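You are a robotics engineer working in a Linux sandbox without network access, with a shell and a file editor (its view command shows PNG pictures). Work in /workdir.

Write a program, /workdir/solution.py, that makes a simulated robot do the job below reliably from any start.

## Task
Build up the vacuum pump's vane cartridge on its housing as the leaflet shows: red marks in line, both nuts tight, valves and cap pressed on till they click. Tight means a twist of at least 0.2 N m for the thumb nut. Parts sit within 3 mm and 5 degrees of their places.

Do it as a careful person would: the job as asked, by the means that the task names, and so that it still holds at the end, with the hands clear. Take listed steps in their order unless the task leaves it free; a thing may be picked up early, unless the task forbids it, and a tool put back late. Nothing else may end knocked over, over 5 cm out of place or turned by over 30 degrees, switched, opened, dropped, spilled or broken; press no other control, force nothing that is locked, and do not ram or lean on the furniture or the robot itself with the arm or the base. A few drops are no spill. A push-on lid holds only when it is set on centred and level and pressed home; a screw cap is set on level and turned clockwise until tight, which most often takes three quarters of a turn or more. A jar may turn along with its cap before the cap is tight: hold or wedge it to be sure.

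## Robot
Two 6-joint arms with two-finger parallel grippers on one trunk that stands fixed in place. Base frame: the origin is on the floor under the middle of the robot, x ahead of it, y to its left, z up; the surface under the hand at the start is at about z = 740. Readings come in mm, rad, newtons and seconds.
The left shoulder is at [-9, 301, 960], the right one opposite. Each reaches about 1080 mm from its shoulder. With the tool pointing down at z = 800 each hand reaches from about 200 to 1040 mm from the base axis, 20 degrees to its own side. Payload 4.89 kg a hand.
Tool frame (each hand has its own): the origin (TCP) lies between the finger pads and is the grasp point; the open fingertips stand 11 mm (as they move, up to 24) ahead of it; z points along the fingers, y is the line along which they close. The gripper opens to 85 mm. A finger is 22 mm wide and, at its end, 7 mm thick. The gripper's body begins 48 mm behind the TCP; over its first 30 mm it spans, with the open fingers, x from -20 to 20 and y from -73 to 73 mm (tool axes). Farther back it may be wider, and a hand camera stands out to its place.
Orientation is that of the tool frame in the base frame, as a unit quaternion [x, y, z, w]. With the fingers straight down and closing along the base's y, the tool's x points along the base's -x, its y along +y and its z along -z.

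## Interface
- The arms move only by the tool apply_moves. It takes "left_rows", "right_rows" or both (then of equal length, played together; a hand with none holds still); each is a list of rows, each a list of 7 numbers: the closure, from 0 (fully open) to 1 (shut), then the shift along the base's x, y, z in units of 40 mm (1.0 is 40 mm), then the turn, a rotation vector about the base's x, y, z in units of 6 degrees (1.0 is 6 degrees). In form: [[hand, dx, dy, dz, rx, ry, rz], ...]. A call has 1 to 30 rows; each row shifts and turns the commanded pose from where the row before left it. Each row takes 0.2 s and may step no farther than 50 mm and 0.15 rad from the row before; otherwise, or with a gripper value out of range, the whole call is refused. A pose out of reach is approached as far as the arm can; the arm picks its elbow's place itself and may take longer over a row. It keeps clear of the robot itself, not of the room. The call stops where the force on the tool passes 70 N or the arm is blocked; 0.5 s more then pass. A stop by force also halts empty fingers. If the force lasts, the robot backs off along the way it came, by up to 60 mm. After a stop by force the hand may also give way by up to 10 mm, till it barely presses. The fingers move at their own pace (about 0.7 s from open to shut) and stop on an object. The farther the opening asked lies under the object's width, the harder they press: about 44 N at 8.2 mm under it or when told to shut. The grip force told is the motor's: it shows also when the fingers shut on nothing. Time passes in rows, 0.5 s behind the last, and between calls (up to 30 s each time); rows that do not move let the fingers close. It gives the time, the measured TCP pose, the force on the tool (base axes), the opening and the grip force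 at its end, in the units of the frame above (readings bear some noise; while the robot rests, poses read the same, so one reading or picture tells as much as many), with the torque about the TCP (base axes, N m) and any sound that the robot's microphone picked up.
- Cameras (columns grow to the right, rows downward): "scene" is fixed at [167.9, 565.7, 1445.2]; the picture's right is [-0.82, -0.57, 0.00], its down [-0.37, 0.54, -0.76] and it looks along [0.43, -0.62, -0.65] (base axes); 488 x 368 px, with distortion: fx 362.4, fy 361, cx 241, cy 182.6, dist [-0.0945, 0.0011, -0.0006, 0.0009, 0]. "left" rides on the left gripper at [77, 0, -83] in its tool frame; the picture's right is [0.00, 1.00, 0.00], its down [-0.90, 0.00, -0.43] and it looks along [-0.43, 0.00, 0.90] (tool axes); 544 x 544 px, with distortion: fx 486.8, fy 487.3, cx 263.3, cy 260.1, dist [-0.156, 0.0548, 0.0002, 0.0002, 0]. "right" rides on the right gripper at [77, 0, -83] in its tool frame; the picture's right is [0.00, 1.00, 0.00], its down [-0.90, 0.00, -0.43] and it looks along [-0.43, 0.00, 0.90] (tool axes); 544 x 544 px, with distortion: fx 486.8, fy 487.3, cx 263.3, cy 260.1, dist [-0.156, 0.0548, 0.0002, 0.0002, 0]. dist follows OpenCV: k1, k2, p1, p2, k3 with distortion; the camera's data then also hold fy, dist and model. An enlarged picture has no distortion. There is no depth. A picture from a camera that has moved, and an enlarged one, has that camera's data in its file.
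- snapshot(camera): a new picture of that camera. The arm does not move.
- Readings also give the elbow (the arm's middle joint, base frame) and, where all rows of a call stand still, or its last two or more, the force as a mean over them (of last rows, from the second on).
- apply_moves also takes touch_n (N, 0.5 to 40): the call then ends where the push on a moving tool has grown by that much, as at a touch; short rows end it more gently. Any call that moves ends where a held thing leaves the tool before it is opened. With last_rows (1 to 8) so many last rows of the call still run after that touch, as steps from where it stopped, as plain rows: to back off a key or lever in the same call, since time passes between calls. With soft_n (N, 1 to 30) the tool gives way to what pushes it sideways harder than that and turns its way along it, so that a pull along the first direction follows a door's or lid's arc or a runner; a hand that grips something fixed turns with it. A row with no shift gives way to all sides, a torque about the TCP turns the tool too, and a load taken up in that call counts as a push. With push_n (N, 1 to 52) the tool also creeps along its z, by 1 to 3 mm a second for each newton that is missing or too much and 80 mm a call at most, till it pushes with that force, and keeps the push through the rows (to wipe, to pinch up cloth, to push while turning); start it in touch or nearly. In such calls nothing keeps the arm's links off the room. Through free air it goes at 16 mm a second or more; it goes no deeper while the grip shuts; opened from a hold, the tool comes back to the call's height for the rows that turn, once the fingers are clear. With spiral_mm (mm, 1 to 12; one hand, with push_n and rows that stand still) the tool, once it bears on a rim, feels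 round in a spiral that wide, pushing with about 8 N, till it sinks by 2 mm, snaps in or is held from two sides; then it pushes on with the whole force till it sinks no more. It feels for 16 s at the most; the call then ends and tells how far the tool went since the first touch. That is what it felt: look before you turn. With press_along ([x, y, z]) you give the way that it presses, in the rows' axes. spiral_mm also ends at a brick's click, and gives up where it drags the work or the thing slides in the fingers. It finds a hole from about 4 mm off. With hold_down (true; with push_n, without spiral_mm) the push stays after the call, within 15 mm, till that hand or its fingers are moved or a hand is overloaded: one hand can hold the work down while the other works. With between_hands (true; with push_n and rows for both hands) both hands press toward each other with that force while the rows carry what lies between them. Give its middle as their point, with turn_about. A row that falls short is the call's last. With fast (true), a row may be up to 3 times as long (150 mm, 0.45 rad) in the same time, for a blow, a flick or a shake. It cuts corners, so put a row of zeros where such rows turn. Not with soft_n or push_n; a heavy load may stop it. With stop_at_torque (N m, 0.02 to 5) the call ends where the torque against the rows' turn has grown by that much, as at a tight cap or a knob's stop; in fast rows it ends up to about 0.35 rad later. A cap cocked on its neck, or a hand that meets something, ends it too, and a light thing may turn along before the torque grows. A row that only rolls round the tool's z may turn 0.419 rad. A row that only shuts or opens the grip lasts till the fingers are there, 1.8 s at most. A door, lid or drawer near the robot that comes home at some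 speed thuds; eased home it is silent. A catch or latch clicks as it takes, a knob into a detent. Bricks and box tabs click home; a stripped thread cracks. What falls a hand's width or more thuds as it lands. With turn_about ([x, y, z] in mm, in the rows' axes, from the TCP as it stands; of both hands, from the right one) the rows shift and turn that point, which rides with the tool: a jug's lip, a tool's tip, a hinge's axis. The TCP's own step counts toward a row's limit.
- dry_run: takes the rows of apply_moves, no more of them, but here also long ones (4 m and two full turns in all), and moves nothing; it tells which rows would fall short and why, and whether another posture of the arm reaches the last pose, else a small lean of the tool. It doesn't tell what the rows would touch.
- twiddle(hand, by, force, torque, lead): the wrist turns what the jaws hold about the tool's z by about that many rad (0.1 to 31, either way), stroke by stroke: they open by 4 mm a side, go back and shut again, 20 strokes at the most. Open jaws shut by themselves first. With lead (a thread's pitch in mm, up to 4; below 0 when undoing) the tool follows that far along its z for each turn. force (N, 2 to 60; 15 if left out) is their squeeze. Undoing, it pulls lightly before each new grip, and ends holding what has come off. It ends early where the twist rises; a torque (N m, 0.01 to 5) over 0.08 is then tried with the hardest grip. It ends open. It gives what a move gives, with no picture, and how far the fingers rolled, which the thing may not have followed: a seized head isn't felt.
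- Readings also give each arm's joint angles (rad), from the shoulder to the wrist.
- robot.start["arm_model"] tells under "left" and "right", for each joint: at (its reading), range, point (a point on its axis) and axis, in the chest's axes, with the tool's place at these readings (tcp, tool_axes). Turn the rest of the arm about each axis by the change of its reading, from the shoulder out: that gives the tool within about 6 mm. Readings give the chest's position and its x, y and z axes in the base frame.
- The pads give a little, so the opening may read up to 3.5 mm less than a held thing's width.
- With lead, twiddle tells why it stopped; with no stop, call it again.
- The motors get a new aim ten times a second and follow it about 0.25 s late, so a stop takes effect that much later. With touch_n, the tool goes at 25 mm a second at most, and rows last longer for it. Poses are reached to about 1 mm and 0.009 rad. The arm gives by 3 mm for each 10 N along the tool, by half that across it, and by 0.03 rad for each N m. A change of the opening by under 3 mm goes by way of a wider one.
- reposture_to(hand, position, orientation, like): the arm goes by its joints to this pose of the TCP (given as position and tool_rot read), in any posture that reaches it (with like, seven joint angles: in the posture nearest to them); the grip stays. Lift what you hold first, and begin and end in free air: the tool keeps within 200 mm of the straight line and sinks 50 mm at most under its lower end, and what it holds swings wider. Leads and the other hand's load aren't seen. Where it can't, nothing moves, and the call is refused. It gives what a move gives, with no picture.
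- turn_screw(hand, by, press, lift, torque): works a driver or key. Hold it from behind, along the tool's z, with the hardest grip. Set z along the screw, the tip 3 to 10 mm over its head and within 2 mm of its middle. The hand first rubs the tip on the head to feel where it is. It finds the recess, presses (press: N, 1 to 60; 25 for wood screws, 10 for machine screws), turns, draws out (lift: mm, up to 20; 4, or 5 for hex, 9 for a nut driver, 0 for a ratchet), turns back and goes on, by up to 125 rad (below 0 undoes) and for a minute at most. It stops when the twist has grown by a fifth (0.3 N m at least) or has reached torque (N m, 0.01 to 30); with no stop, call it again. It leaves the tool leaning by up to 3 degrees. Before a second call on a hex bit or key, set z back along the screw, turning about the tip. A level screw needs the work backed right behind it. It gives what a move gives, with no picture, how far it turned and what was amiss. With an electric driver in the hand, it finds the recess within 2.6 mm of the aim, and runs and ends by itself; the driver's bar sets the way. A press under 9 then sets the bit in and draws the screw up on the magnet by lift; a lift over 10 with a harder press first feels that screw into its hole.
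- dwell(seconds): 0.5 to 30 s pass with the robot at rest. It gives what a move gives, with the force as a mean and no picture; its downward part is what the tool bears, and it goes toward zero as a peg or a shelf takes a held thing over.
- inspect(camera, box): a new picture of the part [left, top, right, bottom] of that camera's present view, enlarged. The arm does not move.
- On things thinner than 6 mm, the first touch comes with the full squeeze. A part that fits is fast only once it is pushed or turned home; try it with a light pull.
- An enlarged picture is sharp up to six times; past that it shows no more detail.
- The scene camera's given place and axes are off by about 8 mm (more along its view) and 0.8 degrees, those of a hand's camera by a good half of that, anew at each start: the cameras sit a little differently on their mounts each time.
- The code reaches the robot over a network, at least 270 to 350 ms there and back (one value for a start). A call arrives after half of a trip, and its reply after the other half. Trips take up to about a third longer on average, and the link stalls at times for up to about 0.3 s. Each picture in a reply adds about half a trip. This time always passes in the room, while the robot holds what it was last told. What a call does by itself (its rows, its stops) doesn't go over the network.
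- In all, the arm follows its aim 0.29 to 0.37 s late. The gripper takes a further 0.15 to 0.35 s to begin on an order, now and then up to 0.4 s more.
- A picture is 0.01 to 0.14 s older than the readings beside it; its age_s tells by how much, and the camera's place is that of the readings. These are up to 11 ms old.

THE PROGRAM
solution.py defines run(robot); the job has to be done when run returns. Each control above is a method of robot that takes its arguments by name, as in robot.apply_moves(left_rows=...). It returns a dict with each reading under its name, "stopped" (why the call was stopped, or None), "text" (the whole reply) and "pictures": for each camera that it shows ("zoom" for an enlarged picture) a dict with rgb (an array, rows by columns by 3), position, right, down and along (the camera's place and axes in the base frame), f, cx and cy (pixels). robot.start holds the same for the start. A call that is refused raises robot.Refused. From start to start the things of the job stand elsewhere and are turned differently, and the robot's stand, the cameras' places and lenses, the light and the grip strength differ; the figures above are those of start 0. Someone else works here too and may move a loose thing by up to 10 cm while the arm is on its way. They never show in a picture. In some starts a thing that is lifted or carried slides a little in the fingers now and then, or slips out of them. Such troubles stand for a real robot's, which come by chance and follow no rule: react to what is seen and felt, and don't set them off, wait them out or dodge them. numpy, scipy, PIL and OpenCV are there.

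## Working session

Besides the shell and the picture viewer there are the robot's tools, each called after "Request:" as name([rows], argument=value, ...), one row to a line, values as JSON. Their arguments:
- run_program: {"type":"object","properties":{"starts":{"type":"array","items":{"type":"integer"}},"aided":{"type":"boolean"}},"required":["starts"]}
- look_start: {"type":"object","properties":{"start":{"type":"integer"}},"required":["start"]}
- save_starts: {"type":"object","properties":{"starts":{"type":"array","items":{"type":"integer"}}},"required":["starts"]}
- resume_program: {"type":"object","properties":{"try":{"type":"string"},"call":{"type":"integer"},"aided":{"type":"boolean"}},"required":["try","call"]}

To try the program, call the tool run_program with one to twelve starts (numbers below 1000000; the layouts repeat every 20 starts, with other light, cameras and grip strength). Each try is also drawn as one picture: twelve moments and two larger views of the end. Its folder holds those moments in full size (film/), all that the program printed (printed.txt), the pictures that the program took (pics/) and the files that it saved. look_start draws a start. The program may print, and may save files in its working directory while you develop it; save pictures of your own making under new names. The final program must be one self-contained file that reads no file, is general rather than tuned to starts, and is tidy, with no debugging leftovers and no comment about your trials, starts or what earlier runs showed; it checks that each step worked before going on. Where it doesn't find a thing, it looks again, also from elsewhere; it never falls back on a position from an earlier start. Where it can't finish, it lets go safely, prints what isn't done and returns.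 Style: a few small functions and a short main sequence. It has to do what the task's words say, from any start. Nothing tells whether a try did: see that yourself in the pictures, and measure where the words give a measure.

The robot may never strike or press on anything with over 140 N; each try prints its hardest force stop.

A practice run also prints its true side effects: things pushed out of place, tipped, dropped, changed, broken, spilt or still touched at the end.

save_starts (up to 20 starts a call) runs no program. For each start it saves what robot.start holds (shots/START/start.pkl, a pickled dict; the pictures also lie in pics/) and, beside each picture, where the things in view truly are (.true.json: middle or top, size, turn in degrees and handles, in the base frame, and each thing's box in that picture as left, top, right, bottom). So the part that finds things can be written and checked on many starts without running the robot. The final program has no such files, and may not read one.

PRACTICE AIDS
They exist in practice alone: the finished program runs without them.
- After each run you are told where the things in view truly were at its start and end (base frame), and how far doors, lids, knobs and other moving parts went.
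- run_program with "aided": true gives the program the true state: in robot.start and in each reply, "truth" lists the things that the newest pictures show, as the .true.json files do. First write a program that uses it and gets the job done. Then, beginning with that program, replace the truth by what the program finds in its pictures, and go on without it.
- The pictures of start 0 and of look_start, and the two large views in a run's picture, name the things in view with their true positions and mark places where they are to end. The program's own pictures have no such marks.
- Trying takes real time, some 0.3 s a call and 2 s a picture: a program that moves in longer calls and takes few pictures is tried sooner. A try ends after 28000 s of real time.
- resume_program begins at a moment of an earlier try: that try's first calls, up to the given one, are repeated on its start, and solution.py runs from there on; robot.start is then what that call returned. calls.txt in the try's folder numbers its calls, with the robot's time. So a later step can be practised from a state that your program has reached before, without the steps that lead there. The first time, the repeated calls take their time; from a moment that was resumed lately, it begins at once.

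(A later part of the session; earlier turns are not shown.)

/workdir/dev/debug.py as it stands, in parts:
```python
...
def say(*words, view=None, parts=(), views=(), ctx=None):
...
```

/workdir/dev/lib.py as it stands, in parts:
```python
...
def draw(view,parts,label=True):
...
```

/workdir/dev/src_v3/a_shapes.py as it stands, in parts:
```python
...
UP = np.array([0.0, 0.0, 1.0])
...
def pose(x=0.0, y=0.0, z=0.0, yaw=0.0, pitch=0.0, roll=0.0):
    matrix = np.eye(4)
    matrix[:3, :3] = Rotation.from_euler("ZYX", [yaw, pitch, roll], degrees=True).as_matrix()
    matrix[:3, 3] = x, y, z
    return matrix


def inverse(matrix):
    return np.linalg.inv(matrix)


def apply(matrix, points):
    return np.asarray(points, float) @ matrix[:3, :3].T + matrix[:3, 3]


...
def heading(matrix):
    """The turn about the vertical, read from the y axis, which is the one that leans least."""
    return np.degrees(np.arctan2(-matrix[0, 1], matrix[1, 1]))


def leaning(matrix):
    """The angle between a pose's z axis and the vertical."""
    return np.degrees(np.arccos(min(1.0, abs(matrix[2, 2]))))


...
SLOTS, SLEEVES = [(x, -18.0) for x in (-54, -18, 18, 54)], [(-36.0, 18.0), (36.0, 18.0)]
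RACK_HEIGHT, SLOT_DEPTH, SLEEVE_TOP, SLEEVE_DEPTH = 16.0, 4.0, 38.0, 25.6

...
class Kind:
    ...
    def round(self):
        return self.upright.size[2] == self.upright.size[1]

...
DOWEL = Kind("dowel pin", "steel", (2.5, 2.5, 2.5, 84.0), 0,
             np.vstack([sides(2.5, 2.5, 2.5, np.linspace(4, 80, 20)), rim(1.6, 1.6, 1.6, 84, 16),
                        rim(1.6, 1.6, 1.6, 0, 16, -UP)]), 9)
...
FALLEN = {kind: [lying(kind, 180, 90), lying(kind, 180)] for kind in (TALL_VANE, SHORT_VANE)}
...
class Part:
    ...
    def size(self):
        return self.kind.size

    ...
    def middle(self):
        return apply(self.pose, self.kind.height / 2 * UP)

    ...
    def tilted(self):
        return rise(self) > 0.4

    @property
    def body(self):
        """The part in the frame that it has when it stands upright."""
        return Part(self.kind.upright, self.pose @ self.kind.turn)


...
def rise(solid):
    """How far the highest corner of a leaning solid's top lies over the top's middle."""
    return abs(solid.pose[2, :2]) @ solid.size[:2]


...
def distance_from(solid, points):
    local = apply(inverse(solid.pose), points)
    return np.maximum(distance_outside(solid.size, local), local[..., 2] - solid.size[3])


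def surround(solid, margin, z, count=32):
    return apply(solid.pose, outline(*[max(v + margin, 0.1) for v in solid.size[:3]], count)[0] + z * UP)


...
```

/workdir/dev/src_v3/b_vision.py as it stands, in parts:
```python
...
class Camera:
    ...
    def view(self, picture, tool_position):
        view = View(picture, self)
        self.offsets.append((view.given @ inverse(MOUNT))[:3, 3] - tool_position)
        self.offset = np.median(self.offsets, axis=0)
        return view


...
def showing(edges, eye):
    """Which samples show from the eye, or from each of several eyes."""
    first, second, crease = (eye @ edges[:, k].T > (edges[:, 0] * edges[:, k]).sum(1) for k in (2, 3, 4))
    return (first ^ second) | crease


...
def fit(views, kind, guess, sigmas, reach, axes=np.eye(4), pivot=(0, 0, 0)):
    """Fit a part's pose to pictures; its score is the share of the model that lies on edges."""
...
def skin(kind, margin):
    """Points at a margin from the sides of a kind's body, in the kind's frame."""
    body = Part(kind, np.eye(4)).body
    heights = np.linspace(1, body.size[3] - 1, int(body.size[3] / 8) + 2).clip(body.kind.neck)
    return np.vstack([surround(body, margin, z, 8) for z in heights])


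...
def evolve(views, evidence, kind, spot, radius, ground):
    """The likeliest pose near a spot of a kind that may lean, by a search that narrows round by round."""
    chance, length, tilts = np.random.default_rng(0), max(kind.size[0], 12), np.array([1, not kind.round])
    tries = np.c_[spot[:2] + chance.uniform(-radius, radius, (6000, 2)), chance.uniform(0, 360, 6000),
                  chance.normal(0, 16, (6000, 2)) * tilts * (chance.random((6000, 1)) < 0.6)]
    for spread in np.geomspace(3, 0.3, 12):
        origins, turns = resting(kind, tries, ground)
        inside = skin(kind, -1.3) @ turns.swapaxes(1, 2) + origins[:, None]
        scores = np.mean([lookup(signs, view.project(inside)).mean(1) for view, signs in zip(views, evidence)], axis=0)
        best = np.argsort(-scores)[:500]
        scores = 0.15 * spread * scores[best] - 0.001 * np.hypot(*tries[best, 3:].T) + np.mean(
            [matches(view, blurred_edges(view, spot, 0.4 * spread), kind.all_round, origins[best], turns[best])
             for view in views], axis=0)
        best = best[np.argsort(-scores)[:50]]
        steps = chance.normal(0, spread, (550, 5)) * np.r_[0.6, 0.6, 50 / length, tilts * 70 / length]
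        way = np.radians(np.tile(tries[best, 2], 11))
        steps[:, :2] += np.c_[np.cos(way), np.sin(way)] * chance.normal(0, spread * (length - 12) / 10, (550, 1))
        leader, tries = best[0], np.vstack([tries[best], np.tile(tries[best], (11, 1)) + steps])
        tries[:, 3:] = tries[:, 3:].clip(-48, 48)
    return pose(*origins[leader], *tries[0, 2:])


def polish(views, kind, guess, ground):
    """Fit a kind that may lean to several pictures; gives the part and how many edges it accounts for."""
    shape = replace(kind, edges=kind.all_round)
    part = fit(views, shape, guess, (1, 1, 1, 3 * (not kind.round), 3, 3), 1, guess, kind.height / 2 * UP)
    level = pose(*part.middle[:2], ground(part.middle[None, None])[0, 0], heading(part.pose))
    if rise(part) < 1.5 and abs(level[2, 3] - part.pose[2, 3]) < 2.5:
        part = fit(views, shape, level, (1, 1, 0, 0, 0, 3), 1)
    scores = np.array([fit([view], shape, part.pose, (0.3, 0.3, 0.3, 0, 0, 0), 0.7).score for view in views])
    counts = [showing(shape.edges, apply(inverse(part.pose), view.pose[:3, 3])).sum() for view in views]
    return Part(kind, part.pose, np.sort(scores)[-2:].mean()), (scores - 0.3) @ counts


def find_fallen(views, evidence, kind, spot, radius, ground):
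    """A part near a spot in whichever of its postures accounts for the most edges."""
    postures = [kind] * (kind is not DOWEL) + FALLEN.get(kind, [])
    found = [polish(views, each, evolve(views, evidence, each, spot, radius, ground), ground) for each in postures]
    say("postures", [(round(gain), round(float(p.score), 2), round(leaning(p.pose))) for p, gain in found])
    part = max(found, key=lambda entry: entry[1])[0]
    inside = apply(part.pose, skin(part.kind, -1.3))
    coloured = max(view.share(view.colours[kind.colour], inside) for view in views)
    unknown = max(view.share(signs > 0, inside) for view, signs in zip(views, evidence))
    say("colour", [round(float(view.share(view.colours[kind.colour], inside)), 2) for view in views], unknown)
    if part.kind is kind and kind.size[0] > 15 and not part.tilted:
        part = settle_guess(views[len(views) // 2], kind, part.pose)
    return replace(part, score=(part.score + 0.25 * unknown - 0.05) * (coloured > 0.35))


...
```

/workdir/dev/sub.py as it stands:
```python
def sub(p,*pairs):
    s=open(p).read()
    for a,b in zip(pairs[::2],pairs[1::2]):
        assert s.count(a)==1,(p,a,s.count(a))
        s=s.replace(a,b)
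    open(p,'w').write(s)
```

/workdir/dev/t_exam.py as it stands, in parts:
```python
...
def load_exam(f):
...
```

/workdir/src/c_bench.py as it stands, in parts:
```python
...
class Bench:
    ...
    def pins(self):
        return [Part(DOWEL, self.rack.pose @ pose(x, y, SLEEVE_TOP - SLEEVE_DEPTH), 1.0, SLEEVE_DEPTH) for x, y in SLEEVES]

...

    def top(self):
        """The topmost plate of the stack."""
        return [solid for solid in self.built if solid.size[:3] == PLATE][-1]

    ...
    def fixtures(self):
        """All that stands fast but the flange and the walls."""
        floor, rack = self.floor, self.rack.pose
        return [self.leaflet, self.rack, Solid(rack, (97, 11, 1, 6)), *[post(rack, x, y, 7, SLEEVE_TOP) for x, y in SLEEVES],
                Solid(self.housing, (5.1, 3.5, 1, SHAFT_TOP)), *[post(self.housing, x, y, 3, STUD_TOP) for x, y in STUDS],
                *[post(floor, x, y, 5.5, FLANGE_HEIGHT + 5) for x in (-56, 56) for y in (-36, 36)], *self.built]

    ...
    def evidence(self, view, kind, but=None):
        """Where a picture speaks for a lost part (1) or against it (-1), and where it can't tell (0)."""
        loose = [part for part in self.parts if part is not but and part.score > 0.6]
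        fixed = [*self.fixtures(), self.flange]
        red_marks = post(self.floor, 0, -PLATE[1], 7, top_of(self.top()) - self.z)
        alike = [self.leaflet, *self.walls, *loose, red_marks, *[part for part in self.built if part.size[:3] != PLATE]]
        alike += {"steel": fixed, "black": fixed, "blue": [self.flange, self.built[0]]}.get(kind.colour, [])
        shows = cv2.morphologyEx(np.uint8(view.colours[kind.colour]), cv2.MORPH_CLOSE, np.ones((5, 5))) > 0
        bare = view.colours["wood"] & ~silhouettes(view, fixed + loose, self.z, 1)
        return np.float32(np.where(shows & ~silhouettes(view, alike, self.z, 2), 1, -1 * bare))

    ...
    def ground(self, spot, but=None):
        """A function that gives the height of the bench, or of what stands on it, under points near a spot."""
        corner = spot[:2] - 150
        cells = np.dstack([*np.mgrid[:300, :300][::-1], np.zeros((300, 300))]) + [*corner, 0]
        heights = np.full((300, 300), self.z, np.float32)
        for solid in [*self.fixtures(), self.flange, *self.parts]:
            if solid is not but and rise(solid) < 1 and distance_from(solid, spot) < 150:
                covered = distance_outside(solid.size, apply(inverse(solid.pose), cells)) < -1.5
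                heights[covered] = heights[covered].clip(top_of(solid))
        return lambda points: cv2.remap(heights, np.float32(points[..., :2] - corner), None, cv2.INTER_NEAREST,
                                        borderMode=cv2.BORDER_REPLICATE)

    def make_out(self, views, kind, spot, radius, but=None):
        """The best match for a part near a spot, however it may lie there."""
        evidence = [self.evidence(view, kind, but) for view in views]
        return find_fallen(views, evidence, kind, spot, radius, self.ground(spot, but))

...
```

View /tmp/a.png

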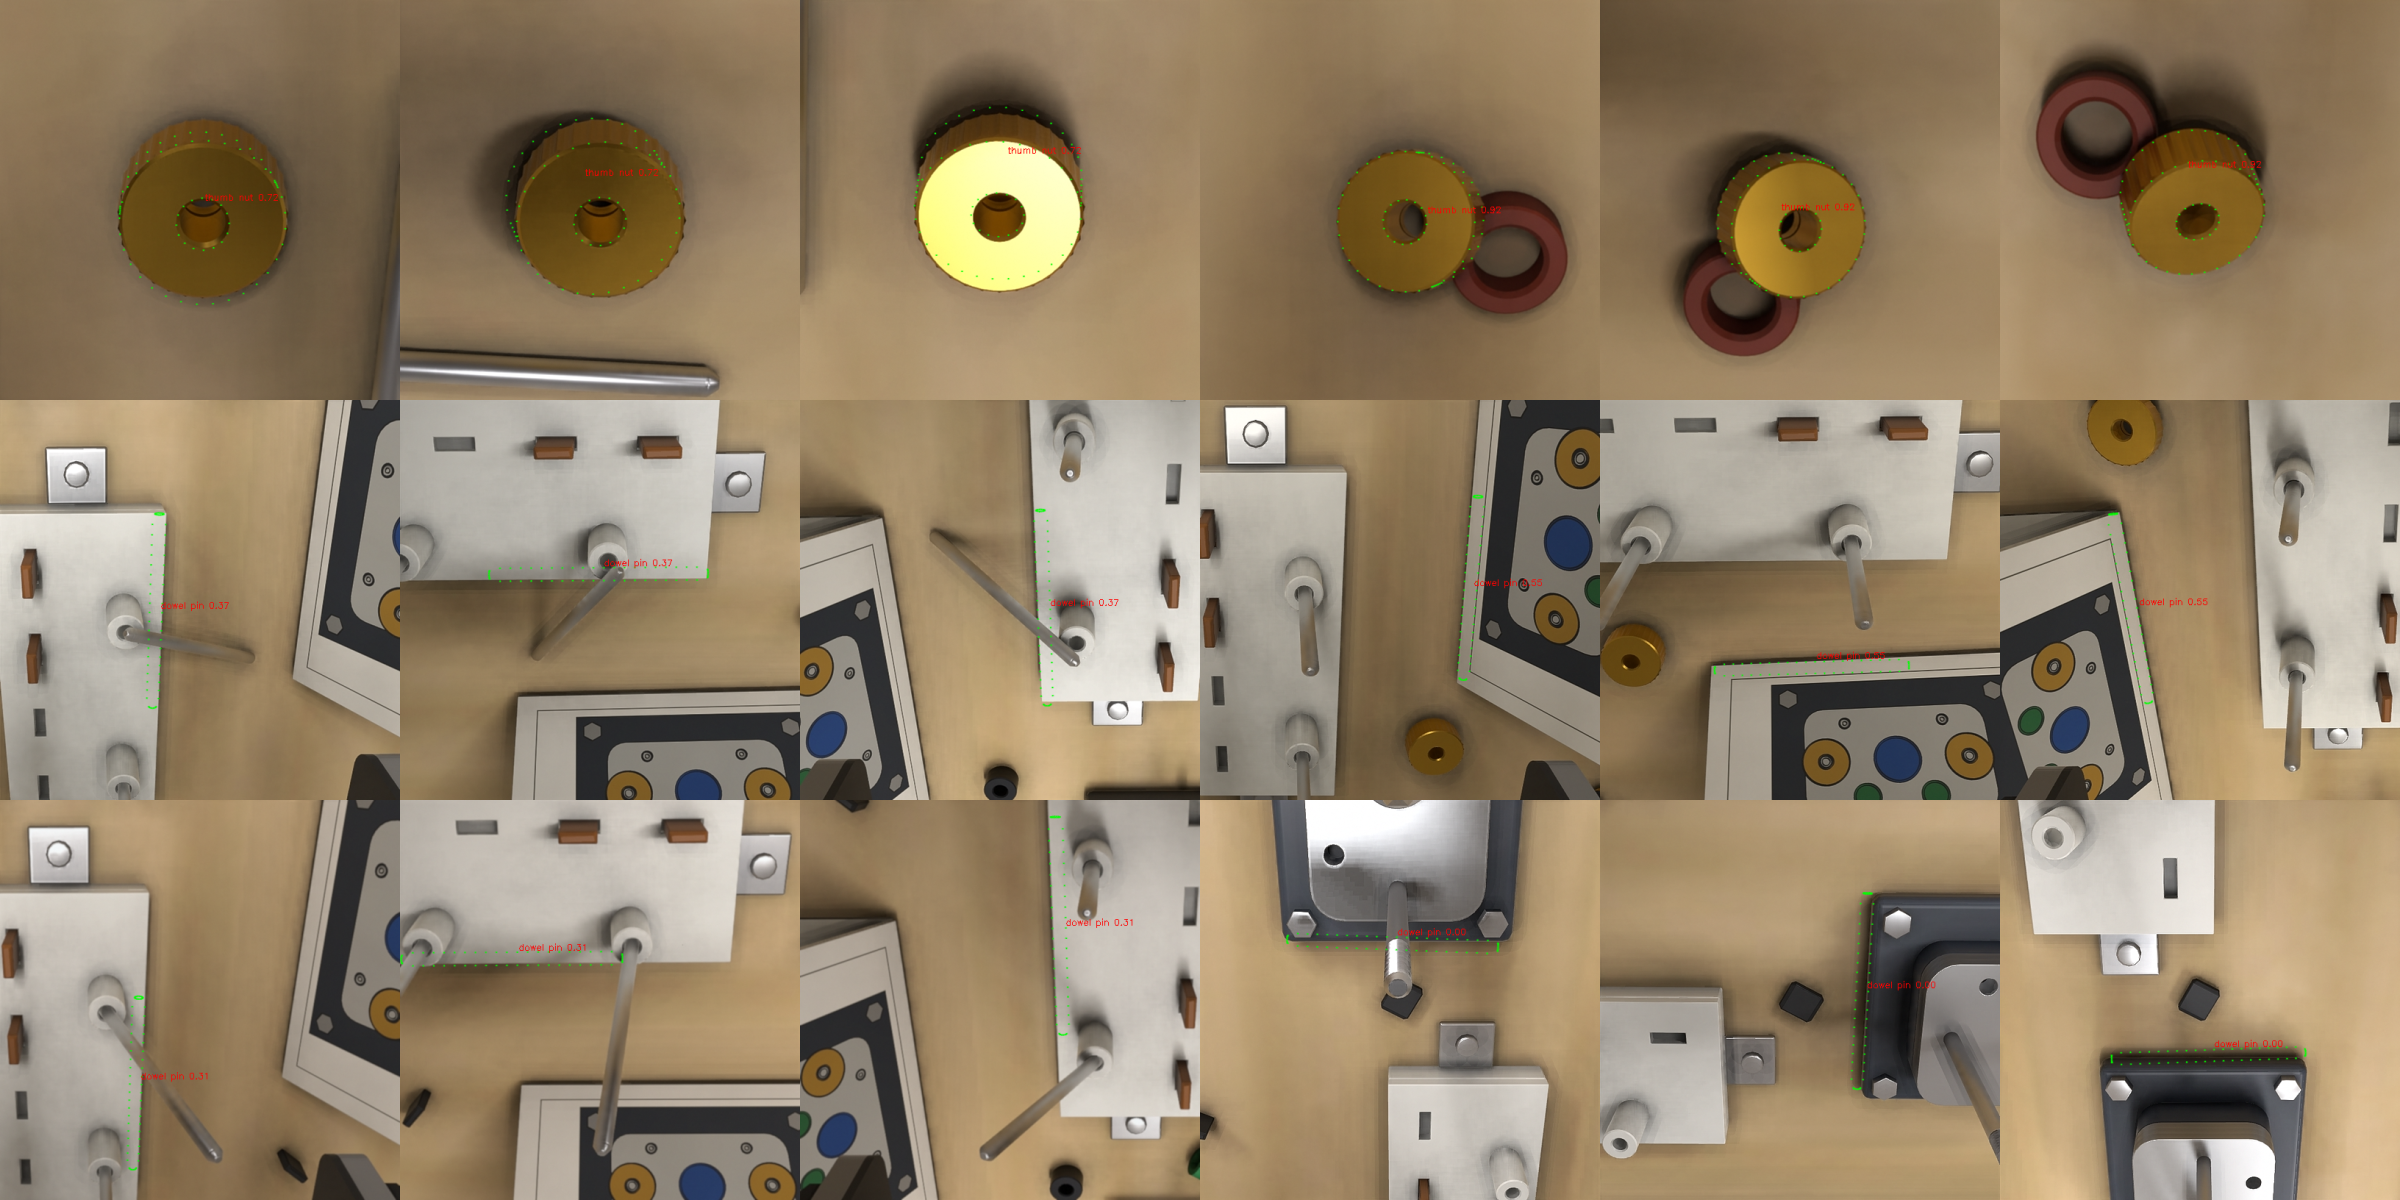

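```bash
cd /workdir && export OMP_NUM_THREADS=1 OPENBLAS_NUM_THREADS=1 && python3 - <<'E'
exec(open('dev/sub.py').read())
sub('src/a_shapes.py','RACK_HEIGHT, SLOT_DEPTH, SLEEVE_TOP, SLEEVE_DEPTH = 16.0, 4.0, 38.0, 25.6','RACK_HEIGHT, SLOT_DEPTH, SLEEVE_TOP, SLEEVE_DEPTH = 17.0, 5.0, 38.0, 25.6',
'''        return rise(self) > 0.4
''','''        return rise(self) > 0.4 or leaning(self.pose) > 4
''')
sub('src/b_vision.py','''    heights = np.linspace(1, body.size[3] - 1, int(body.size[3] / 8) + 2).clip(body.kind.neck)
    return np.vstack([surround(body, margin, z, 8) for z in heights])
''','''    heights = np.linspace(1, body.size[3] - 1, int(body.size[3] / 8) + 2)
    return np.vstack([surround(body, margin - body.size[0] / 2 * (z < body.kind.neck), z, 8) for z in heights])
''',
'''    chance, length, tilts = np.random.default_rng(0), max(kind.size[0], 12), np.array([1, not kind.round])
    tries = np.c_[spot[:2] + chance.uniform(-radius, radius, (6000, 2)), chance.uniform(0, 360, 6000),
                  chance.normal(0, 16, (6000, 2)) * tilts * (chance.random((6000, 1)) < 0.6)]
''','''    chance, length, tilts = np.random.default_rng(0), max(kind.size[0], kind.height / 2, 12), np.array([1, not kind.round])
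    count = int(500 * length)
    tries = np.c_[spot[:2] + chance.uniform(-radius, radius, (count, 2)), chance.uniform(0, 360, count),
                  chance.normal(0, 20, (count, 2)) * tilts * (chance.random((count, 1)) < 0.7)]
''',
'''        best = np.argsort(-scores)[:500]
''','''        best = np.argsort(-scores)[:count // 4]
''',
'''        steps[:, :2] += np.c_[np.cos(way), np.sin(way)] * chance.normal(0, spread * (length - 12) / 10, (550, 1))
''','''        steps[:, :2] += np.c_[np.cos(way), np.sin(way)] * chance.normal(0, spread * (kind.size[0] // 12), (550, 1))
''',
'''def polish(views, kind, guess, ground):
    """Fit a kind that may lean to several pictures; gives the part and how many edges it accounts for."""
    shape = replace(kind, edges=kind.all_round)
    part = fit(views, shape, guess, (1, 1, 1, 3 * (not kind.round), 3, 3), 1, guess, kind.height / 2 * UP)
    level = pose(*part.middle[:2], ground(part.middle[None, None])[0, 0], heading(part.pose))
    if rise(part) < 1.5 and abs(level[2, 3] - part.pose[2, 3]) < 2.5:
        part = fit(views, shape, level, (1, 1, 0, 0, 0, 3), 1)
    scores = np.array([fit([view], shape, part.pose, (0.3, 0.3, 0.3, 0, 0, 0), 0.7).score for view in views])
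    counts = [showing(shape.edges, apply(inverse(part.pose), view.pose[:3, 3])).sum() for view in views]
    return Part(kind, part.pose, np.sort(scores)[-2:].mean()), (scores - 0.3) @ counts
''','''def polish(views, kind, guess, ground):
    """A kind fitted to several pictures, leaning and level, each with how many edges it accounts for."""
    shape, free = replace(kind, edges=kind.all_round), (3 * (not kind.round or not kind.righted), 3, 3)
    part = fit(views, shape, guess, (1, 1, 1, *free), 1, guess, kind.height / 2 * UP)
    level = pose(*part.middle[:2], ground(part.middle[None, None])[0, 0], heading(part.pose))
    for place, trust in ((part.pose, 0.85), (fit(views, shape, level, (1, 1, 0, 0, 0, 3), 1).pose, 1)):
        scores = np.array([fit([view], shape, place, (0.3, 0.3, 0.3, 0, 0, 0), 0.7).score for view in views])
        counts = [showing(shape.edges, apply(inverse(place), view.pose[:3, 3])).sum() for view in views]
        yield Part(kind, place, np.sort(scores)[-2:].mean()), (trust * scores - 0.3) @ counts
''',
'''    postures = [kind] * (kind is not DOWEL) + FALLEN.get(kind, [])
    found = [polish(views, each, evolve(views, evidence, each, spot, radius, ground), ground) for each in postures]
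''','''    found = [entry for each in (kind, *FALLEN.get(kind, []))
             for entry in polish(views, each, evolve(views, evidence, each, spot, radius, ground), ground)]
''')
sub('src/c_bench.py','''    def top(self):''','''    def sure(self, but=None):
        """The loose parts that have been seen well."""
        return [part for part in self.parts if part is not but and part.score > 0.6]

    def top(self):''',
'''        loose = [part for part in self.parts if part is not but and part.score > 0.6]
        fixed = [*self.fixtures(), self.flange]
''','''        loose, fixed = self.sure(but), [*self.fixtures(), self.flange]
''',
'''        for solid in [*self.fixtures(), self.flange, *self.parts]:
            if solid is not but and rise(solid) < 1 and distance_from(solid, spot) < 150:
''','''        for solid in [*self.fixtures(), self.flange, *self.sure(but)]:
            if leaning(solid.pose) < 4 and distance_from(solid, spot) < 150:
''')
E
python3 dev/t_exam.py '015_*' > /tmp/ex_old.txt
(time python3 dev/t_exam.py '015_start6*' . redo > /tmp/ex_a.txt) 2>&1 | grep real &
python3 dev/t_exam.py '015_start7*' . redo > /tmp/ex_b.txt; wait
cat /tmp/ex_a.txt /tmp/ex_b.txt > /tmp/ex_new.txt
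cat > dev/cmp_ex.py <<'E'
import re,sys
for a,b in zip(open('/tmp/ex_old.txt'),open('/tmp/ex_new.txt')):
    f=lambda s:[float(x) for x in re.findall(r'-?\d+\.?\d*',s[18:].split('|')[0])]
    x,y=f(a),f(b)
    if abs(x[1]-y[1])>0.08 or x[2]!=y[2] or abs(x[3]-y[3])>2 or max(abs(p-q) for p,q in zip(x[5:],y[5:]))>1 or y[1]<0.7 or y[3]>0: print(a[:70].rstrip(),'\n   -> ',b[20:].rstrip())
E
python3 dev/cmp_ex.py
```

```text
real	4m23.370s
60 0068 dowel pin  3 0.88 h 5.0 lean 19 axis  71 [ 699. -274.  755.] | 
   ->   0.88 h 5.0 lean 19 axis  71 [ 699. -274.  755.] | ('dowel pin', 109, array([-0. ,  0.1,  0.2]))
60 0212 dowel pin  3 0.95 h 5.0 lean  3 axis  93 [ 725. -348.  745.] | 
   ->   0.95 h 5.0 lean  3 axis  93 [ 725. -348.  745.] | ('dowel pin', 93, array([ 0.1, -0.4, -0.1]))
61 0115 dowel pin  3 0.37 h 5.0 lean  0 axis  90 [ 777. -227.  759.] | 
   ->   0.35 h 5.0 lean  0 axis  90 [ 777. -260.  760.] | ('dowel pin', 125, array([-15.7, -21.5,  -5.4]))
61 0152 dowel pin  3 0.83 h 5.0 lean  5 axis  85 [ 744. -164.  758.] | 
   ->   0.83 h 5.0 lean  5 axis  85 [ 744. -164.  758.] | ('dowel pin', 95, array([ 0.1, -0.4, -0.4]))
63 0109 short vane 3 0.56 h 3.9 lean  0 axis  90 [611.  31. 751.] | (' 
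   ->   1.01 h 3.9 lean  0 axis  90 [611.  31. 741.] | ('short vane', 90, array([-0.1,  0.4, -0.7]))
63 0148 thumb nut  3 0.72 h15.0 lean 12 axis  12 [ 635. -193.  747.] | 
   ->   0.98 h15.0 lean  0 axis   0 [ 636. -191.  747.] | ('thumb nut', 0, array([-0.3, -0.3, -0.1]))
65 0087 dowel pin  3 0.55 h 5.0 lean  4 axis  86 [ 834. -237.  747.] | 
   ->   0.56 h 5.0 lean  0 axis  90 [ 834. -200.  742.] | None
65 0206 tall vane  3 0.96 h 3.9 lean  0 axis  90 [ 740. -223.  758.] | 
   ->   1.10 h 3.9 lean  0 axis  90 [ 740. -222.  759.] | ('tall vane', 90, array([-0.3, -0. , -0.4]))
68 0140 tall vane  3 0.94 h12.5 lean 63 axis  79 [ 757. -162.  747.] | 
   ->   0.97 h 3.9 lean 21 axis  72 [ 757. -163.  746.] | ('tall vane', 79, array([-0.3,  0.3,  1. ]))
68 0232 dowel pin  3 0.92 h 5.0 lean  0 axis  90 [ 710. -151.  742.] | 
   ->   0.77 h 5.0 lean  2 axis  88 [ 710. -151.  743.] | ('dowel pin', 90, array([ 0.2, -0.1,  1.1]))
69 0089 tall vane  3 0.77 h 3.9 lean 15 axis  87 [ 741. -215.  760.] | 
   ->   0.88 h 3.9 lean  0 axis  90 [ 741. -215.  759.] | ('tall vane', 90, array([-0.2, -0.4, -0.2]))
69 0134 short vane 3 0.65 h 3.9 lean  0 axis  90 [680. -18. 754.] | (' 
   ->   0.65 h 3.9 lean  0 axis  90 [680. -18. 754.] | ('short vane', 90, array([-0.9,  0.1, -0.2]))
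69 0174 dowel pin  3 0.78 h 5.0 lean 18 axis 108 [ 784. -168.  754.] | 
   ->   0.78 h 5.0 lean 18 axis  72 [ 784. -168.  754.] | ('dowel pin', 107, array([ 0.3, -0.1,  0.3]))
69 0273 dowel pin  3 0.32 h 5.0 lean  0 axis  90 [ 880. -290.  742.] | 
   ->   0.30 h 5.0 lean  0 axis  90 [ 878. -293.  742.] | None
70 0088 short vane 3 0.74 h 3.9 lean  9 axis  95 [ 397. -252.  748.] | 
   ->   1.02 h 3.9 lean  0 axis  90 [ 400. -252.  742.] | ('short vane', 90, array([-0.1, -0. , -0.4]))
70 0129 tall vane  3 0.89 h23.6 lean  0 axis   0 [ 728. -190.  767.] | 
   ->   1.05 h23.6 lean  0 axis   0 [ 727. -190.  768.] | ('tall vane', 0, array([ 0.2, -0.5, -0.6]))
70 0259 thumb nut  3 0.76 h15.0 lean 16 axis  16 [ 507. -385.  746.] | 
   ->   1.01 h15.0 lean  0 axis   0 [ 507. -383.  747.] | ('thumb nut', 0, array([ 0.6, -0. ,  0.1]))
71 0068 thumb nut  3 0.92 h15.0 lean 25 axis  25 [ 524. -443.  749.] | 
   ->   0.81 h15.0 lean 26 axis  26 [ 523. -443.  749.] | ('shaft seal', 0, array([-19. ,   7.7,   5.2]))
71 0107 dowel pin  3 0.31 h 5.0 lean  0 axis  90 [ 777. -318.  758.] | 
   ->   0.43 h84.0 lean 20 axis  20 [ 835. -280.  778.] | None
71 0182 exhaust va 3 0.58 h12.0 lean 12 axis  12 [ 712. -202.  745.] | 
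   ->   0.88 h14.0 lean  0 axis  90 [ 713. -201.  746.] | ('exhaust valv', 90, array([ 0.6,  0.2, -0.9]))
73 0093 short vane 3 0.62 h 3.9 lean  0 axis  90 [ 476. -449.  752.] | 
   ->   1.12 h 3.9 lean  0 axis  90 [ 478. -450.  742.] | ('short vane', 90, array([-0.5, -0.2, -0.2]))
73 0206 dowel pin  3 0.79 h 5.0 lean 20 axis  70 [ 748. -175.  756.] | 
   ->   0.79 h 5.0 lean 20 axis  70 [ 748. -175.  756.] | ('dowel pin', 109, array([ 0.3, -0.1, -0.3]))
76 0082 dowel pin  3 0.86 h 5.0 lean  0 axis  90 [ 911. -239.  742.] | 
   ->   0.68 h 5.0 lean  0 axis  90 [ 910. -239.  742.] | ('dowel pin', 90, array([ 0.2, -0.9, -0.1]))
76 0180 tall vane  3 1.04 h 3.9 lean 13 axis  89 [ 778. -264.  742.] | 
   ->   1.13 h 3.9 lean  0 axis  90 [ 778. -264.  741.] | ('tall vane', 90, array([ 0.7,  0.6, -0.7]))
77 0094 thumb nut  3 0.78 h15.0 lean 12 axis  12 [ 649. -440.  746.] | 
   ->   1.06 h15.0 lean  0 axis   0 [ 649. -438.  748.] | None
77 0214 dowel pin  3 0.00 h 5.0 lean  5 axis  95 [ 713. -127.  746.] | 
   ->   0.53 h 5.0 lean  0 axis  90 [ 713. -127.  743.] | ('short vane', 90, array([-4.6, 25.4,  0.7]))
77 0304 dowel pin  3 0.72 h 5.0 lean 17 axis 107 [ 741. -140.  754.] | 
   ->   0.72 h 5.0 lean 17 axis 107 [ 741. -140.  754.] | ('dowel pin', 77, array([-0.2, -1.8,  2.7]))
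78 0070 tall vane  3 0.75 h23.6 lean  0 axis   0 [ 726. -245.  767.] | 
   ->   1.10 h23.6 lean  0 axis   0 [ 727. -245.  768.] | ('tall vane', 0, array([-0.3, -0.3, -1.2]))
78 0255 thumb nut  3 0.74 h15.0 lean 13 axis  13 [ 429. -231.  745.] | 
   ->   0.98 h15.0 lean  0 axis   0 [ 429. -229.  746.] | ('thumb nut', 0, array([-0.4, -0.1, -0.5]))
```

```bash
cd /workdir && export OMP_NUM_THREADS=1 OPENBLAS_NUM_THREADS=1 && cat > /tmp/ev.py <<'E'
src=open('/workdir/dev/t_exam.py').read().split("if __name__")[0]; exec(src)
rows=[]
for c in sys.argv[1:]:
    r,s,n=c.split(':'); f=f'/workdir/runs/{r}_start{s}/e{int(n):04d}.pkl'
    j,part,radius,seen,truth,views=load_exam(f)
    print([t for t in truth if 'dowel' in t['name']])
    seen=j.bench.make_out(views,part.kind.upright,part.middle,radius,part)
    ims=[cv2.resize(draw(v,[seen],False),(330,330),interpolation=cv2.INTER_AREA) for v in views]
    ims+=[cv2.resize(np.uint8(np.dstack([j.bench.evidence(v,DOWEL,part)*127+127]*3)),(330,330),interpolation=cv2.INTER_AREA) for v in views]
    rows.append(np.hstack(ims))
cv2.imwrite('/tmp/a.png',np.vstack(rows))
E
python3 /tmp/ev.py 015:61:115 015:76:82 015:77:304 015:68:232
```

```text
[{'name': 'dowel pin', 'centre': [793.0, -238.0, 765.0], 'size': [5.0, 5.0, 84.0], 'yaw': 137.0, 'tilt': 125, 'foot_top_z': [739.0, 791.0]}, {'name': 'dowel pin', 'centre': [764.0, -296.0, 794.0], 'size': [5.0, 5.0, 84.0], 'yaw': -90.0, 'tilt': 0, 'foot_top_z': [752.0, 837.0]}]
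[{'name': 'dowel pin', 'centre': [910.0, -238.0, 742.0], 'size': [5.0, 5.0, 84.0], 'yaw': -153.0, 'tilt': 90, 'foot_top_z': [739.0, 745.0]}, {'name': 'dowel pin', 'centre': [864.0, -296.0, 794.0], 'size': [5.0, 5.0, 84.0], 'yaw': -90.0, 'tilt': 0, 'foot_top_z': [752.0, 837.0]}]
[{'name': 'dowel pin', 'centre': [753.0, -281.0, 759.0], 'size': [5.0, 5.0, 84.0], 'yaw': -19.0, 'tilt': 90, 'foot_top_z': [756.0, 762.0]}, {'name': 'dowel pin', 'centre': [741.0, -138.0, 751.0], 'size': [5.0, 5.0, 84.0], 'yaw': -34.0, 'tilt': 77, 'foot_top_z': [739.0, 764.0]}]
[{'name': 'dowel pin', 'centre': [710.0, -151.0, 742.0], 'size': [5.0, 5.0, 84.0], 'yaw': -97.0, 'tilt': 90, 'foot_top_z': [739.0, 746.0]}, {'name': 'dowel pin', 'centre': [741.0, -176.0, 756.0], 'size': [5.0, 5.0, 84.0], 'yaw': 129.0, 'tilt': 110, 'foot_top_z': [739.0, 774.0]}]
```

View /tmp/a.png

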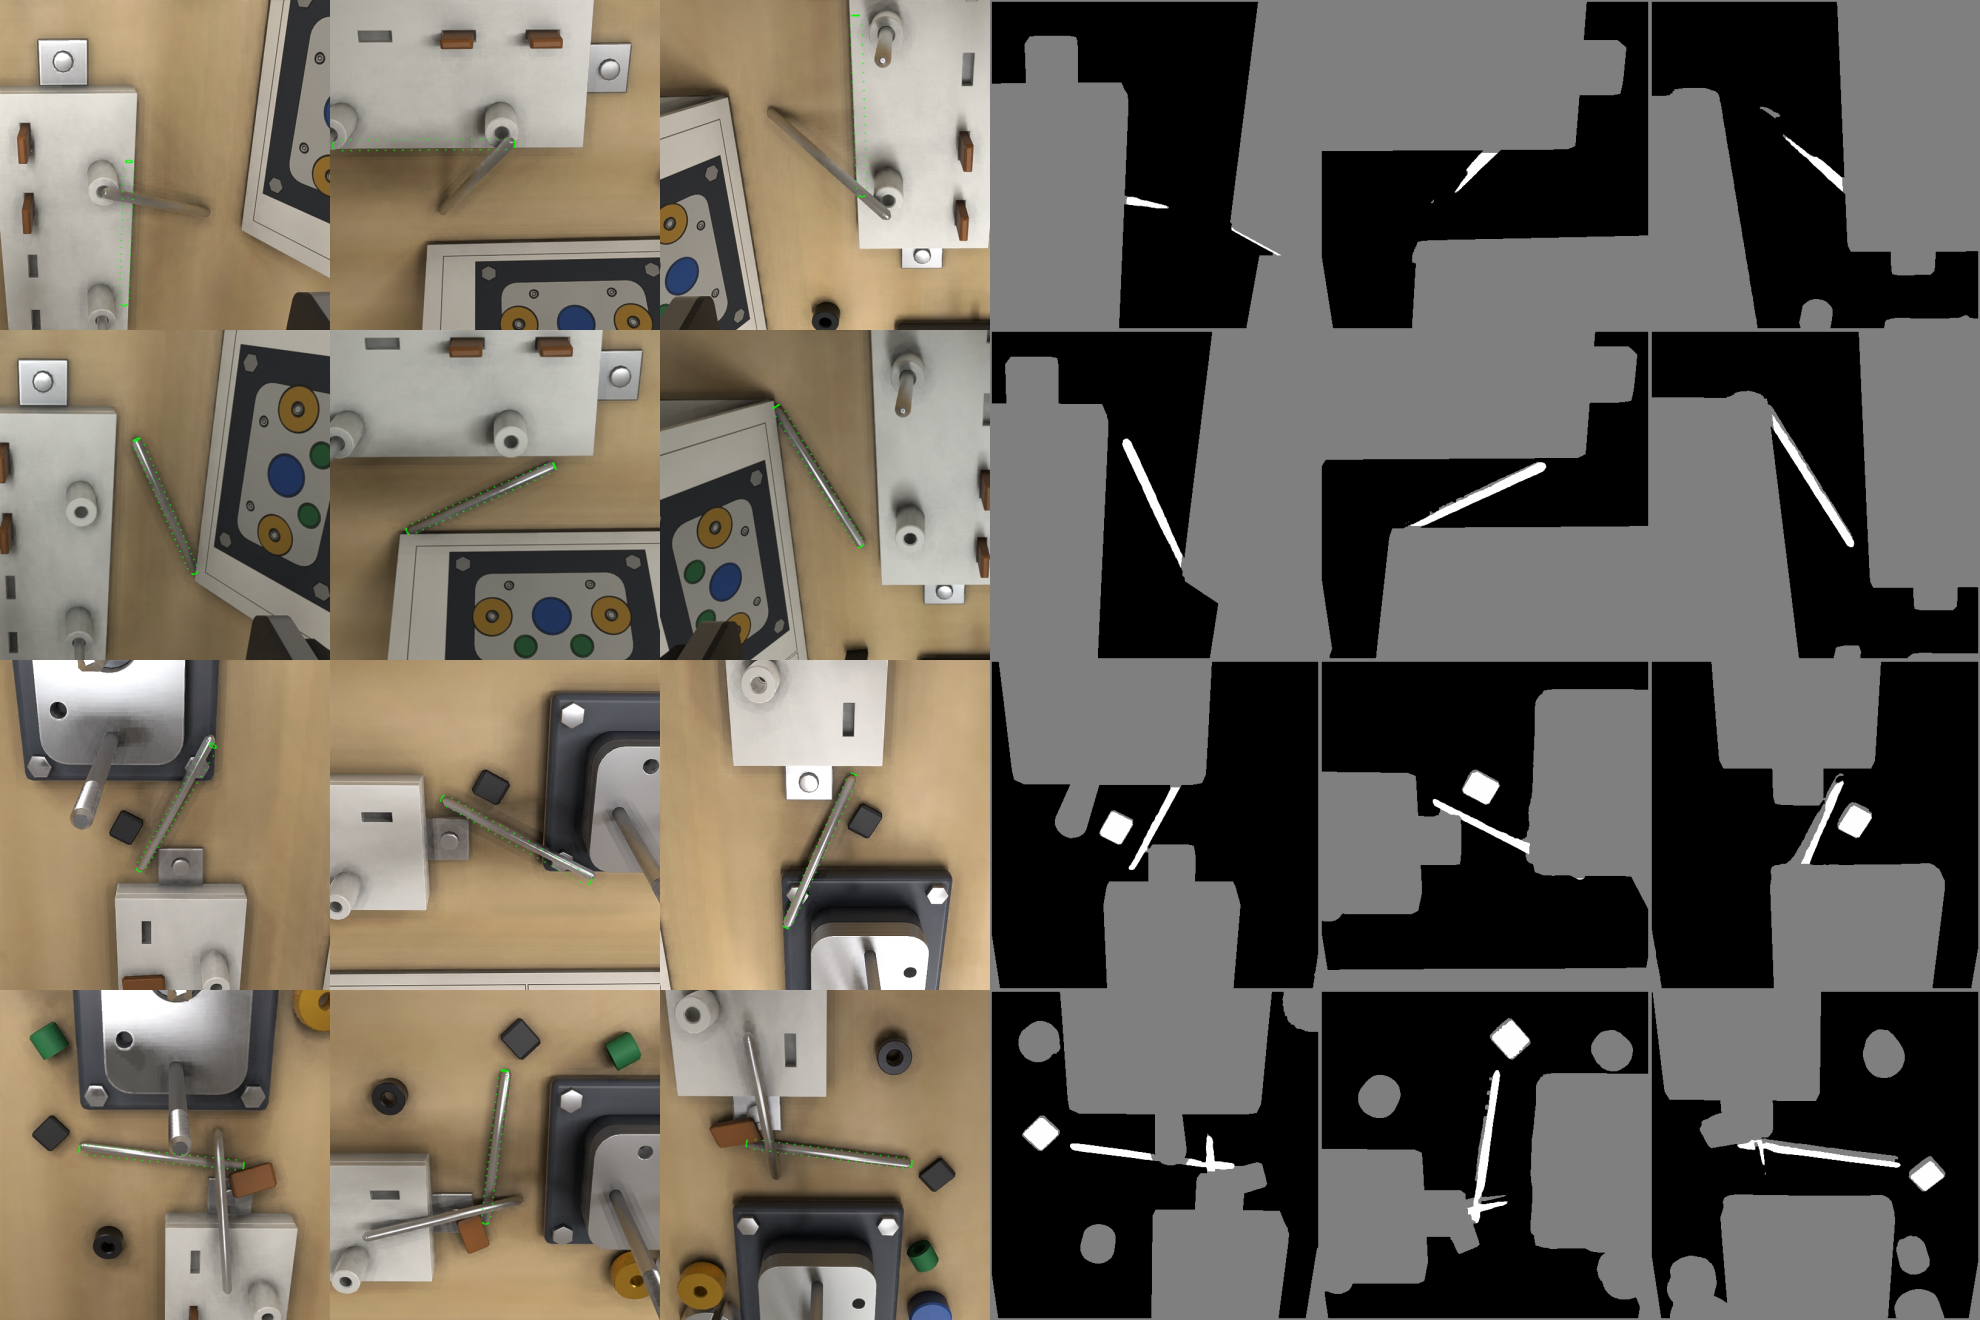

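```bash
cd /workdir && export OMP_NUM_THREADS=1 OPENBLAS_NUM_THREADS=1 && python3 - <<'E'
exec(open('dev/sub.py').read())
sub('src/b_vision.py','''    """The likeliest pose near a spot of a kind that may lean, by a search that narrows round by round."""''',
'''    """Likely poses near a spot of a kind that may lean, from a search that narrows round by round."""''',
'''        leader, tries = best[0], np.vstack([tries[best], np.tile(tries[best], (11, 1)) + steps])
        tries[:, 3:] = tries[:, 3:].clip(-48, 48)
    return pose(*origins[leader], *tries[0, 2:])
''','''        if spread < 1.4:
            yield pose(*origins[best[0]], *tries[best[0], 2:])
        tries = np.vstack([tries[best], np.tile(tries[best], (11, 1)) + steps])
        tries[:, 3:] = tries[:, 3:].clip(-48, 48)
''',
'''    found = [entry for each in (kind, *FALLEN.get(kind, []))
             for entry in polish(views, each, evolve(views, evidence, each, spot, radius, ground), ground)]
    say("postures", [(round(gain), round(float(p.score), 2), round(leaning(p.pose))) for p, gain in found])
''','''    found = [entry for each in (kind, *FALLEN.get(kind, [])) for guess in evolve(views, evidence, each, spot, radius, ground)
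             for entry in polish(views, each, guess, ground)]
    say("postures", [(round(gain), round(float(p.score), 2), round(leaning(p.pose))) for p, gain in [max(found[k:k + 16], key=lambda e: e[1]) for k in range(0, len(found), 16)]])
''')
sub('src/c_bench.py','1, -1 * bare))','1, -0.4 * bare))','"""Where a picture speaks for a lost part (1) or against it (-1), and where it can\'t tell (0)."""','"""How much each pixel of a picture speaks for a lost part or, below 0, against it."""')
s=open('dev/t_exam.py').read().replace("    j,part,radius,seen,truth,views=load_exam(f)\n    if 'redo' in sys.argv: seen=j","    j,part,radius,seen,truth,views=load_exam(f)\n    if len(sys.argv)>4 and sys.argv[4] not in part.kind.name: continue\n    if 'redo' in sys.argv: seen=j")
open('dev/t_exam.py','w').write(s)
E
(time python3 dev/t_exam.py '015_start6*' . redo dowel > /tmp/ex_a.txt) 2>&1 | grep real &
python3 dev/t_exam.py '015_start7*' . redo dowel > /tmp/ex_b.txt; wait; cat /tmp/ex_a.txt /tmp/ex_b.txt
```

```text
real	2m6.718s
60 0068 dowel pin  3 0.87 h 5.0 lean 19 axis 109 [ 699. -274.  755.] | ('dowel pin', 109, array([-0. ,  0.1,  0.2]))
60 0212 dowel pin  3 0.95 h 5.0 lean  3 axis  87 [ 725. -348.  745.] | ('dowel pin', 93, array([-0.1, -0.3, -0.1]))
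61 0115 dowel pin  3 0.75 h 5.0 lean 35 axis 125 [ 793. -238.  765.] | ('dowel pin', 125, array([0.5, 0.3, 0.1]))
61 0152 dowel pin  3 0.83 h 5.0 lean  5 axis  85 [ 744. -164.  758.] | ('dowel pin', 95, array([ 0.1, -0.4, -0.4]))
63 0068 dowel pin  3 0.96 h 5.0 lean  0 axis  90 [ 667. -214.  742.] | ('dowel pin', 90, array([-0.4,  0.7, -0.1]))
63 0169 dowel pin  3 0.94 h 5.0 lean  0 axis  90 [ 667. -214.  742.] | ('dowel pin', 90, array([-0.2,  0.7, -0.1]))
65 0087 dowel pin  3 0.64 h 5.0 lean  0 axis  90 [ 836. -238.  742.] | None
65 0185 dowel pin  3 1.00 h 5.0 lean  0 axis  90 [ 686. -174.  742.] | ('dowel pin', 90, array([0. , 0.1, 0.2]))
68 0083 dowel pin  3 0.98 h 5.0 lean  0 axis  90 [ 710. -151.  742.] | ('dowel pin', 90, array([0.3, 0.4, 0.4]))
68 0232 dowel pin  3 0.76 h 5.0 lean  0 axis  90 [ 696. -149.  742.] | ('dowel pin', 90, array([-13.6,   2.2,   0.4]))
69 0174 dowel pin  3 0.78 h 5.0 lean 18 axis 108 [ 784. -168.  754.] | ('dowel pin', 107, array([ 0.4, -0.1,  0.3]))
69 0273 dowel pin  3 0.30 h 5.0 lean  0 axis  90 [ 878. -293.  742.] | None
70 0108 dowel pin  3 0.90 h 5.0 lean  0 axis  90 [ 808. -176.  742.] | ('dowel pin', 90, array([-0.5,  0.4,  0.1]))
70 0150 dowel pin  3 0.90 h 5.0 lean  0 axis  90 [ 808. -176.  742.] | ('dowel pin', 90, array([-0.4,  0.5,  0.1]))
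71 0107 dowel pin  3 0.42 h84.0 lean 19 axis  19 [ 835. -283.  777.] | None
71 0244 dowel pin  3 0.93 h 5.0 lean  0 axis  90 [ 687. -218.  742.] | ('dowel pin', 90, array([-0. , -0.2, -0.4]))
73 0206 dowel pin  3 0.80 h 5.0 lean 20 axis  70 [ 748. -175.  756.] | ('dowel pin', 109, array([ 0.3, -0.2, -0.3]))
73 0266 dowel pin  3 0.70 h 5.0 lean  0 axis  90 [ 741. -305.  759.] | ('dowel pin', 90, array([-0.3,  0.5,  0.3]))
76 0082 dowel pin  3 0.69 h 5.0 lean  0 axis  90 [ 910. -239.  742.] | ('dowel pin', 90, array([ 0.2, -0.9, -0.1]))
76 0222 dowel pin  3 0.84 h 5.0 lean  0 axis  90 [ 855. -153.  742.] | ('dowel pin', 90, array([ 0.3,  0.1, -0.1]))
77 0214 dowel pin  3 0.56 h 5.0 lean  0 axis  90 [ 715. -127.  743.] | ('short vane', 90, array([-3. , 25.4,  0.7]))
77 0304 dowel pin  3 0.83 h 5.0 lean 13 axis 103 [ 741. -138.  751.] | ('dowel pin', 77, array([ 0.1, -0. ,  0.4]))
78 0132 dowel pin  3 0.74 h 5.0 lean  0 axis  90 [ 812. -229.  741.] | ('dowel pin', 90, array([ 0.4,  0.6, -0.5]))
78 0236 dowel pin  3 0.76 h 5.0 lean  0 axis  90 [ 609. -323.  741.] | ('dowel pin', 90, array([-0.7,  0. , -0.5]))
```

```bash
cd /workdir && export OMP_NUM_THREADS=1 OPENBLAS_NUM_THREADS=1 && cat > /tmp/ev2.py <<'E'
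src=open('/workdir/dev/t_exam.py').read().split("if __name__")[0]; exec(src)
def say(*a,**k): print('   ',*a)
rows=[]
for c in sys.argv[1:]:
    r,s,n=c.split(':'); f=f'/workdir/runs/{r}_start{s}/e{int(n):04d}.pkl'
    j,part,radius,seen,truth,views=load_exam(f)
    print(c,[(t['centre'],t['tilt']) for t in truth if 'dowel' in t['name']])
    for pin in j.bench.pins():
        t=time.time(); seen=j.bench.make_out(views,DOWEL,pin.middle,29,None)
        print(pin.middle,seen.kind.height,seen.middle,leaning(seen.pose),seen.score,time.time()-t)
        rows.append(np.hstack([cv2.resize(draw(v,[seen],False),(330,330),interpolation=cv2.INTER_AREA) for v in views]))
cv2.imwrite('/tmp/a.png',np.vstack([np.hstack(rows[i:i+2]) for i in range(0,len(rows),2)]))
E
python3 /tmp/ev2.py 015:71:107 015:65:87 015:61:115 015:76:82
```

```text
015:71:107 [([778.0, -279.0, 814.0], 22), ([764.0, -346.0, 794.0], 0)]
    postures [(40, 0.63, 22), (10, 0.39, 0)]
    colour [0.58, 0.56, 0.58] 0.25
[ 763.64 -274.23  793.55] 84.0 [ 778.15 -279.24  814.59] 22.07878474476452 0.640320139483449 11.75213360786438
    postures [(-12, 0.34, 0), (7, 0.36, 0)]
    colour [0.92, 1.0, 1.0] 0.0
[ 763.6  -346.23  793.55] 5.0 [ 777.39 -312.87  758.65] 1.2074182697257333e-06 0.3131489962945241 9.948787450790405
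015:65:87 [([764.0, -224.0, 794.0], 1), ([764.0, -296.0, 794.0], 0)]
    postures [(27, 0.53, 1), (11, 0.45, 0)]
    colour [0.64, 0.64, 0.41] 0.2604166666666667
[ 763.54 -224.08  794.05] 84.0 [ 764.55 -224.43  818.18] 0.9611886169773727 0.5454293049054716 7.220683813095093
    postures [(4, 0.44, 0), (-3, 0.37, 10)]
    colour [0.33, 0.47, 0.64] 0.0
[ 763.46 -296.08  794.05] 84.0 [ 764.3  -296.06  818.63] 0.20867959054858248 0.3851284041480958 11.462496995925903
015:61:115 [([793.0, -238.0, 765.0], 125), ([764.0, -296.0, 794.0], 0)]
    postures [(-3, 0.38, 21), (54, 0.71, 35)]
    colour [0.55, 0.47, 0.64] 0.34375
[ 763.49 -224.24  794.52] 5.0 [ 793.48 -237.7   765.03] 34.71217579689395 0.745614656506657 10.089913606643677
    postures [(-39, 0.15, 0), (9, 0.38, 0)]
    colour [1.0, 0.83, 0.92] 0.0
[ 763.58 -296.24  794.52] 5.0 [ 777.28 -269.69  759.62] 8.537736462515939e-07 0.32818702915834597 10.464451313018799
015:76:82 [([910.0, -238.0, 742.0], 90), ([864.0, -296.0, 794.0], 0)]
    postures [(-10, 0.4, 21), (58, 0.68, 0)]
    colour [1.0, 0.95, 0.97] 0.8854166666666666
[ 863.76 -224.39  793.75] 5.0 [ 910.5  -238.59  741.85] 0.0 0.8554912702798599 9.186443567276001
    postures [(-27, 0.27, 7), (9, 0.37, 0)]
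    colour [1.0, 1.0, 1.0] 0.0
[ 863.79 -296.39  793.75] 5.0 [ 877.36 -258.52  758.85] 1.2074182697257333e-06 0.31865527765267404 6.644524097442627
```

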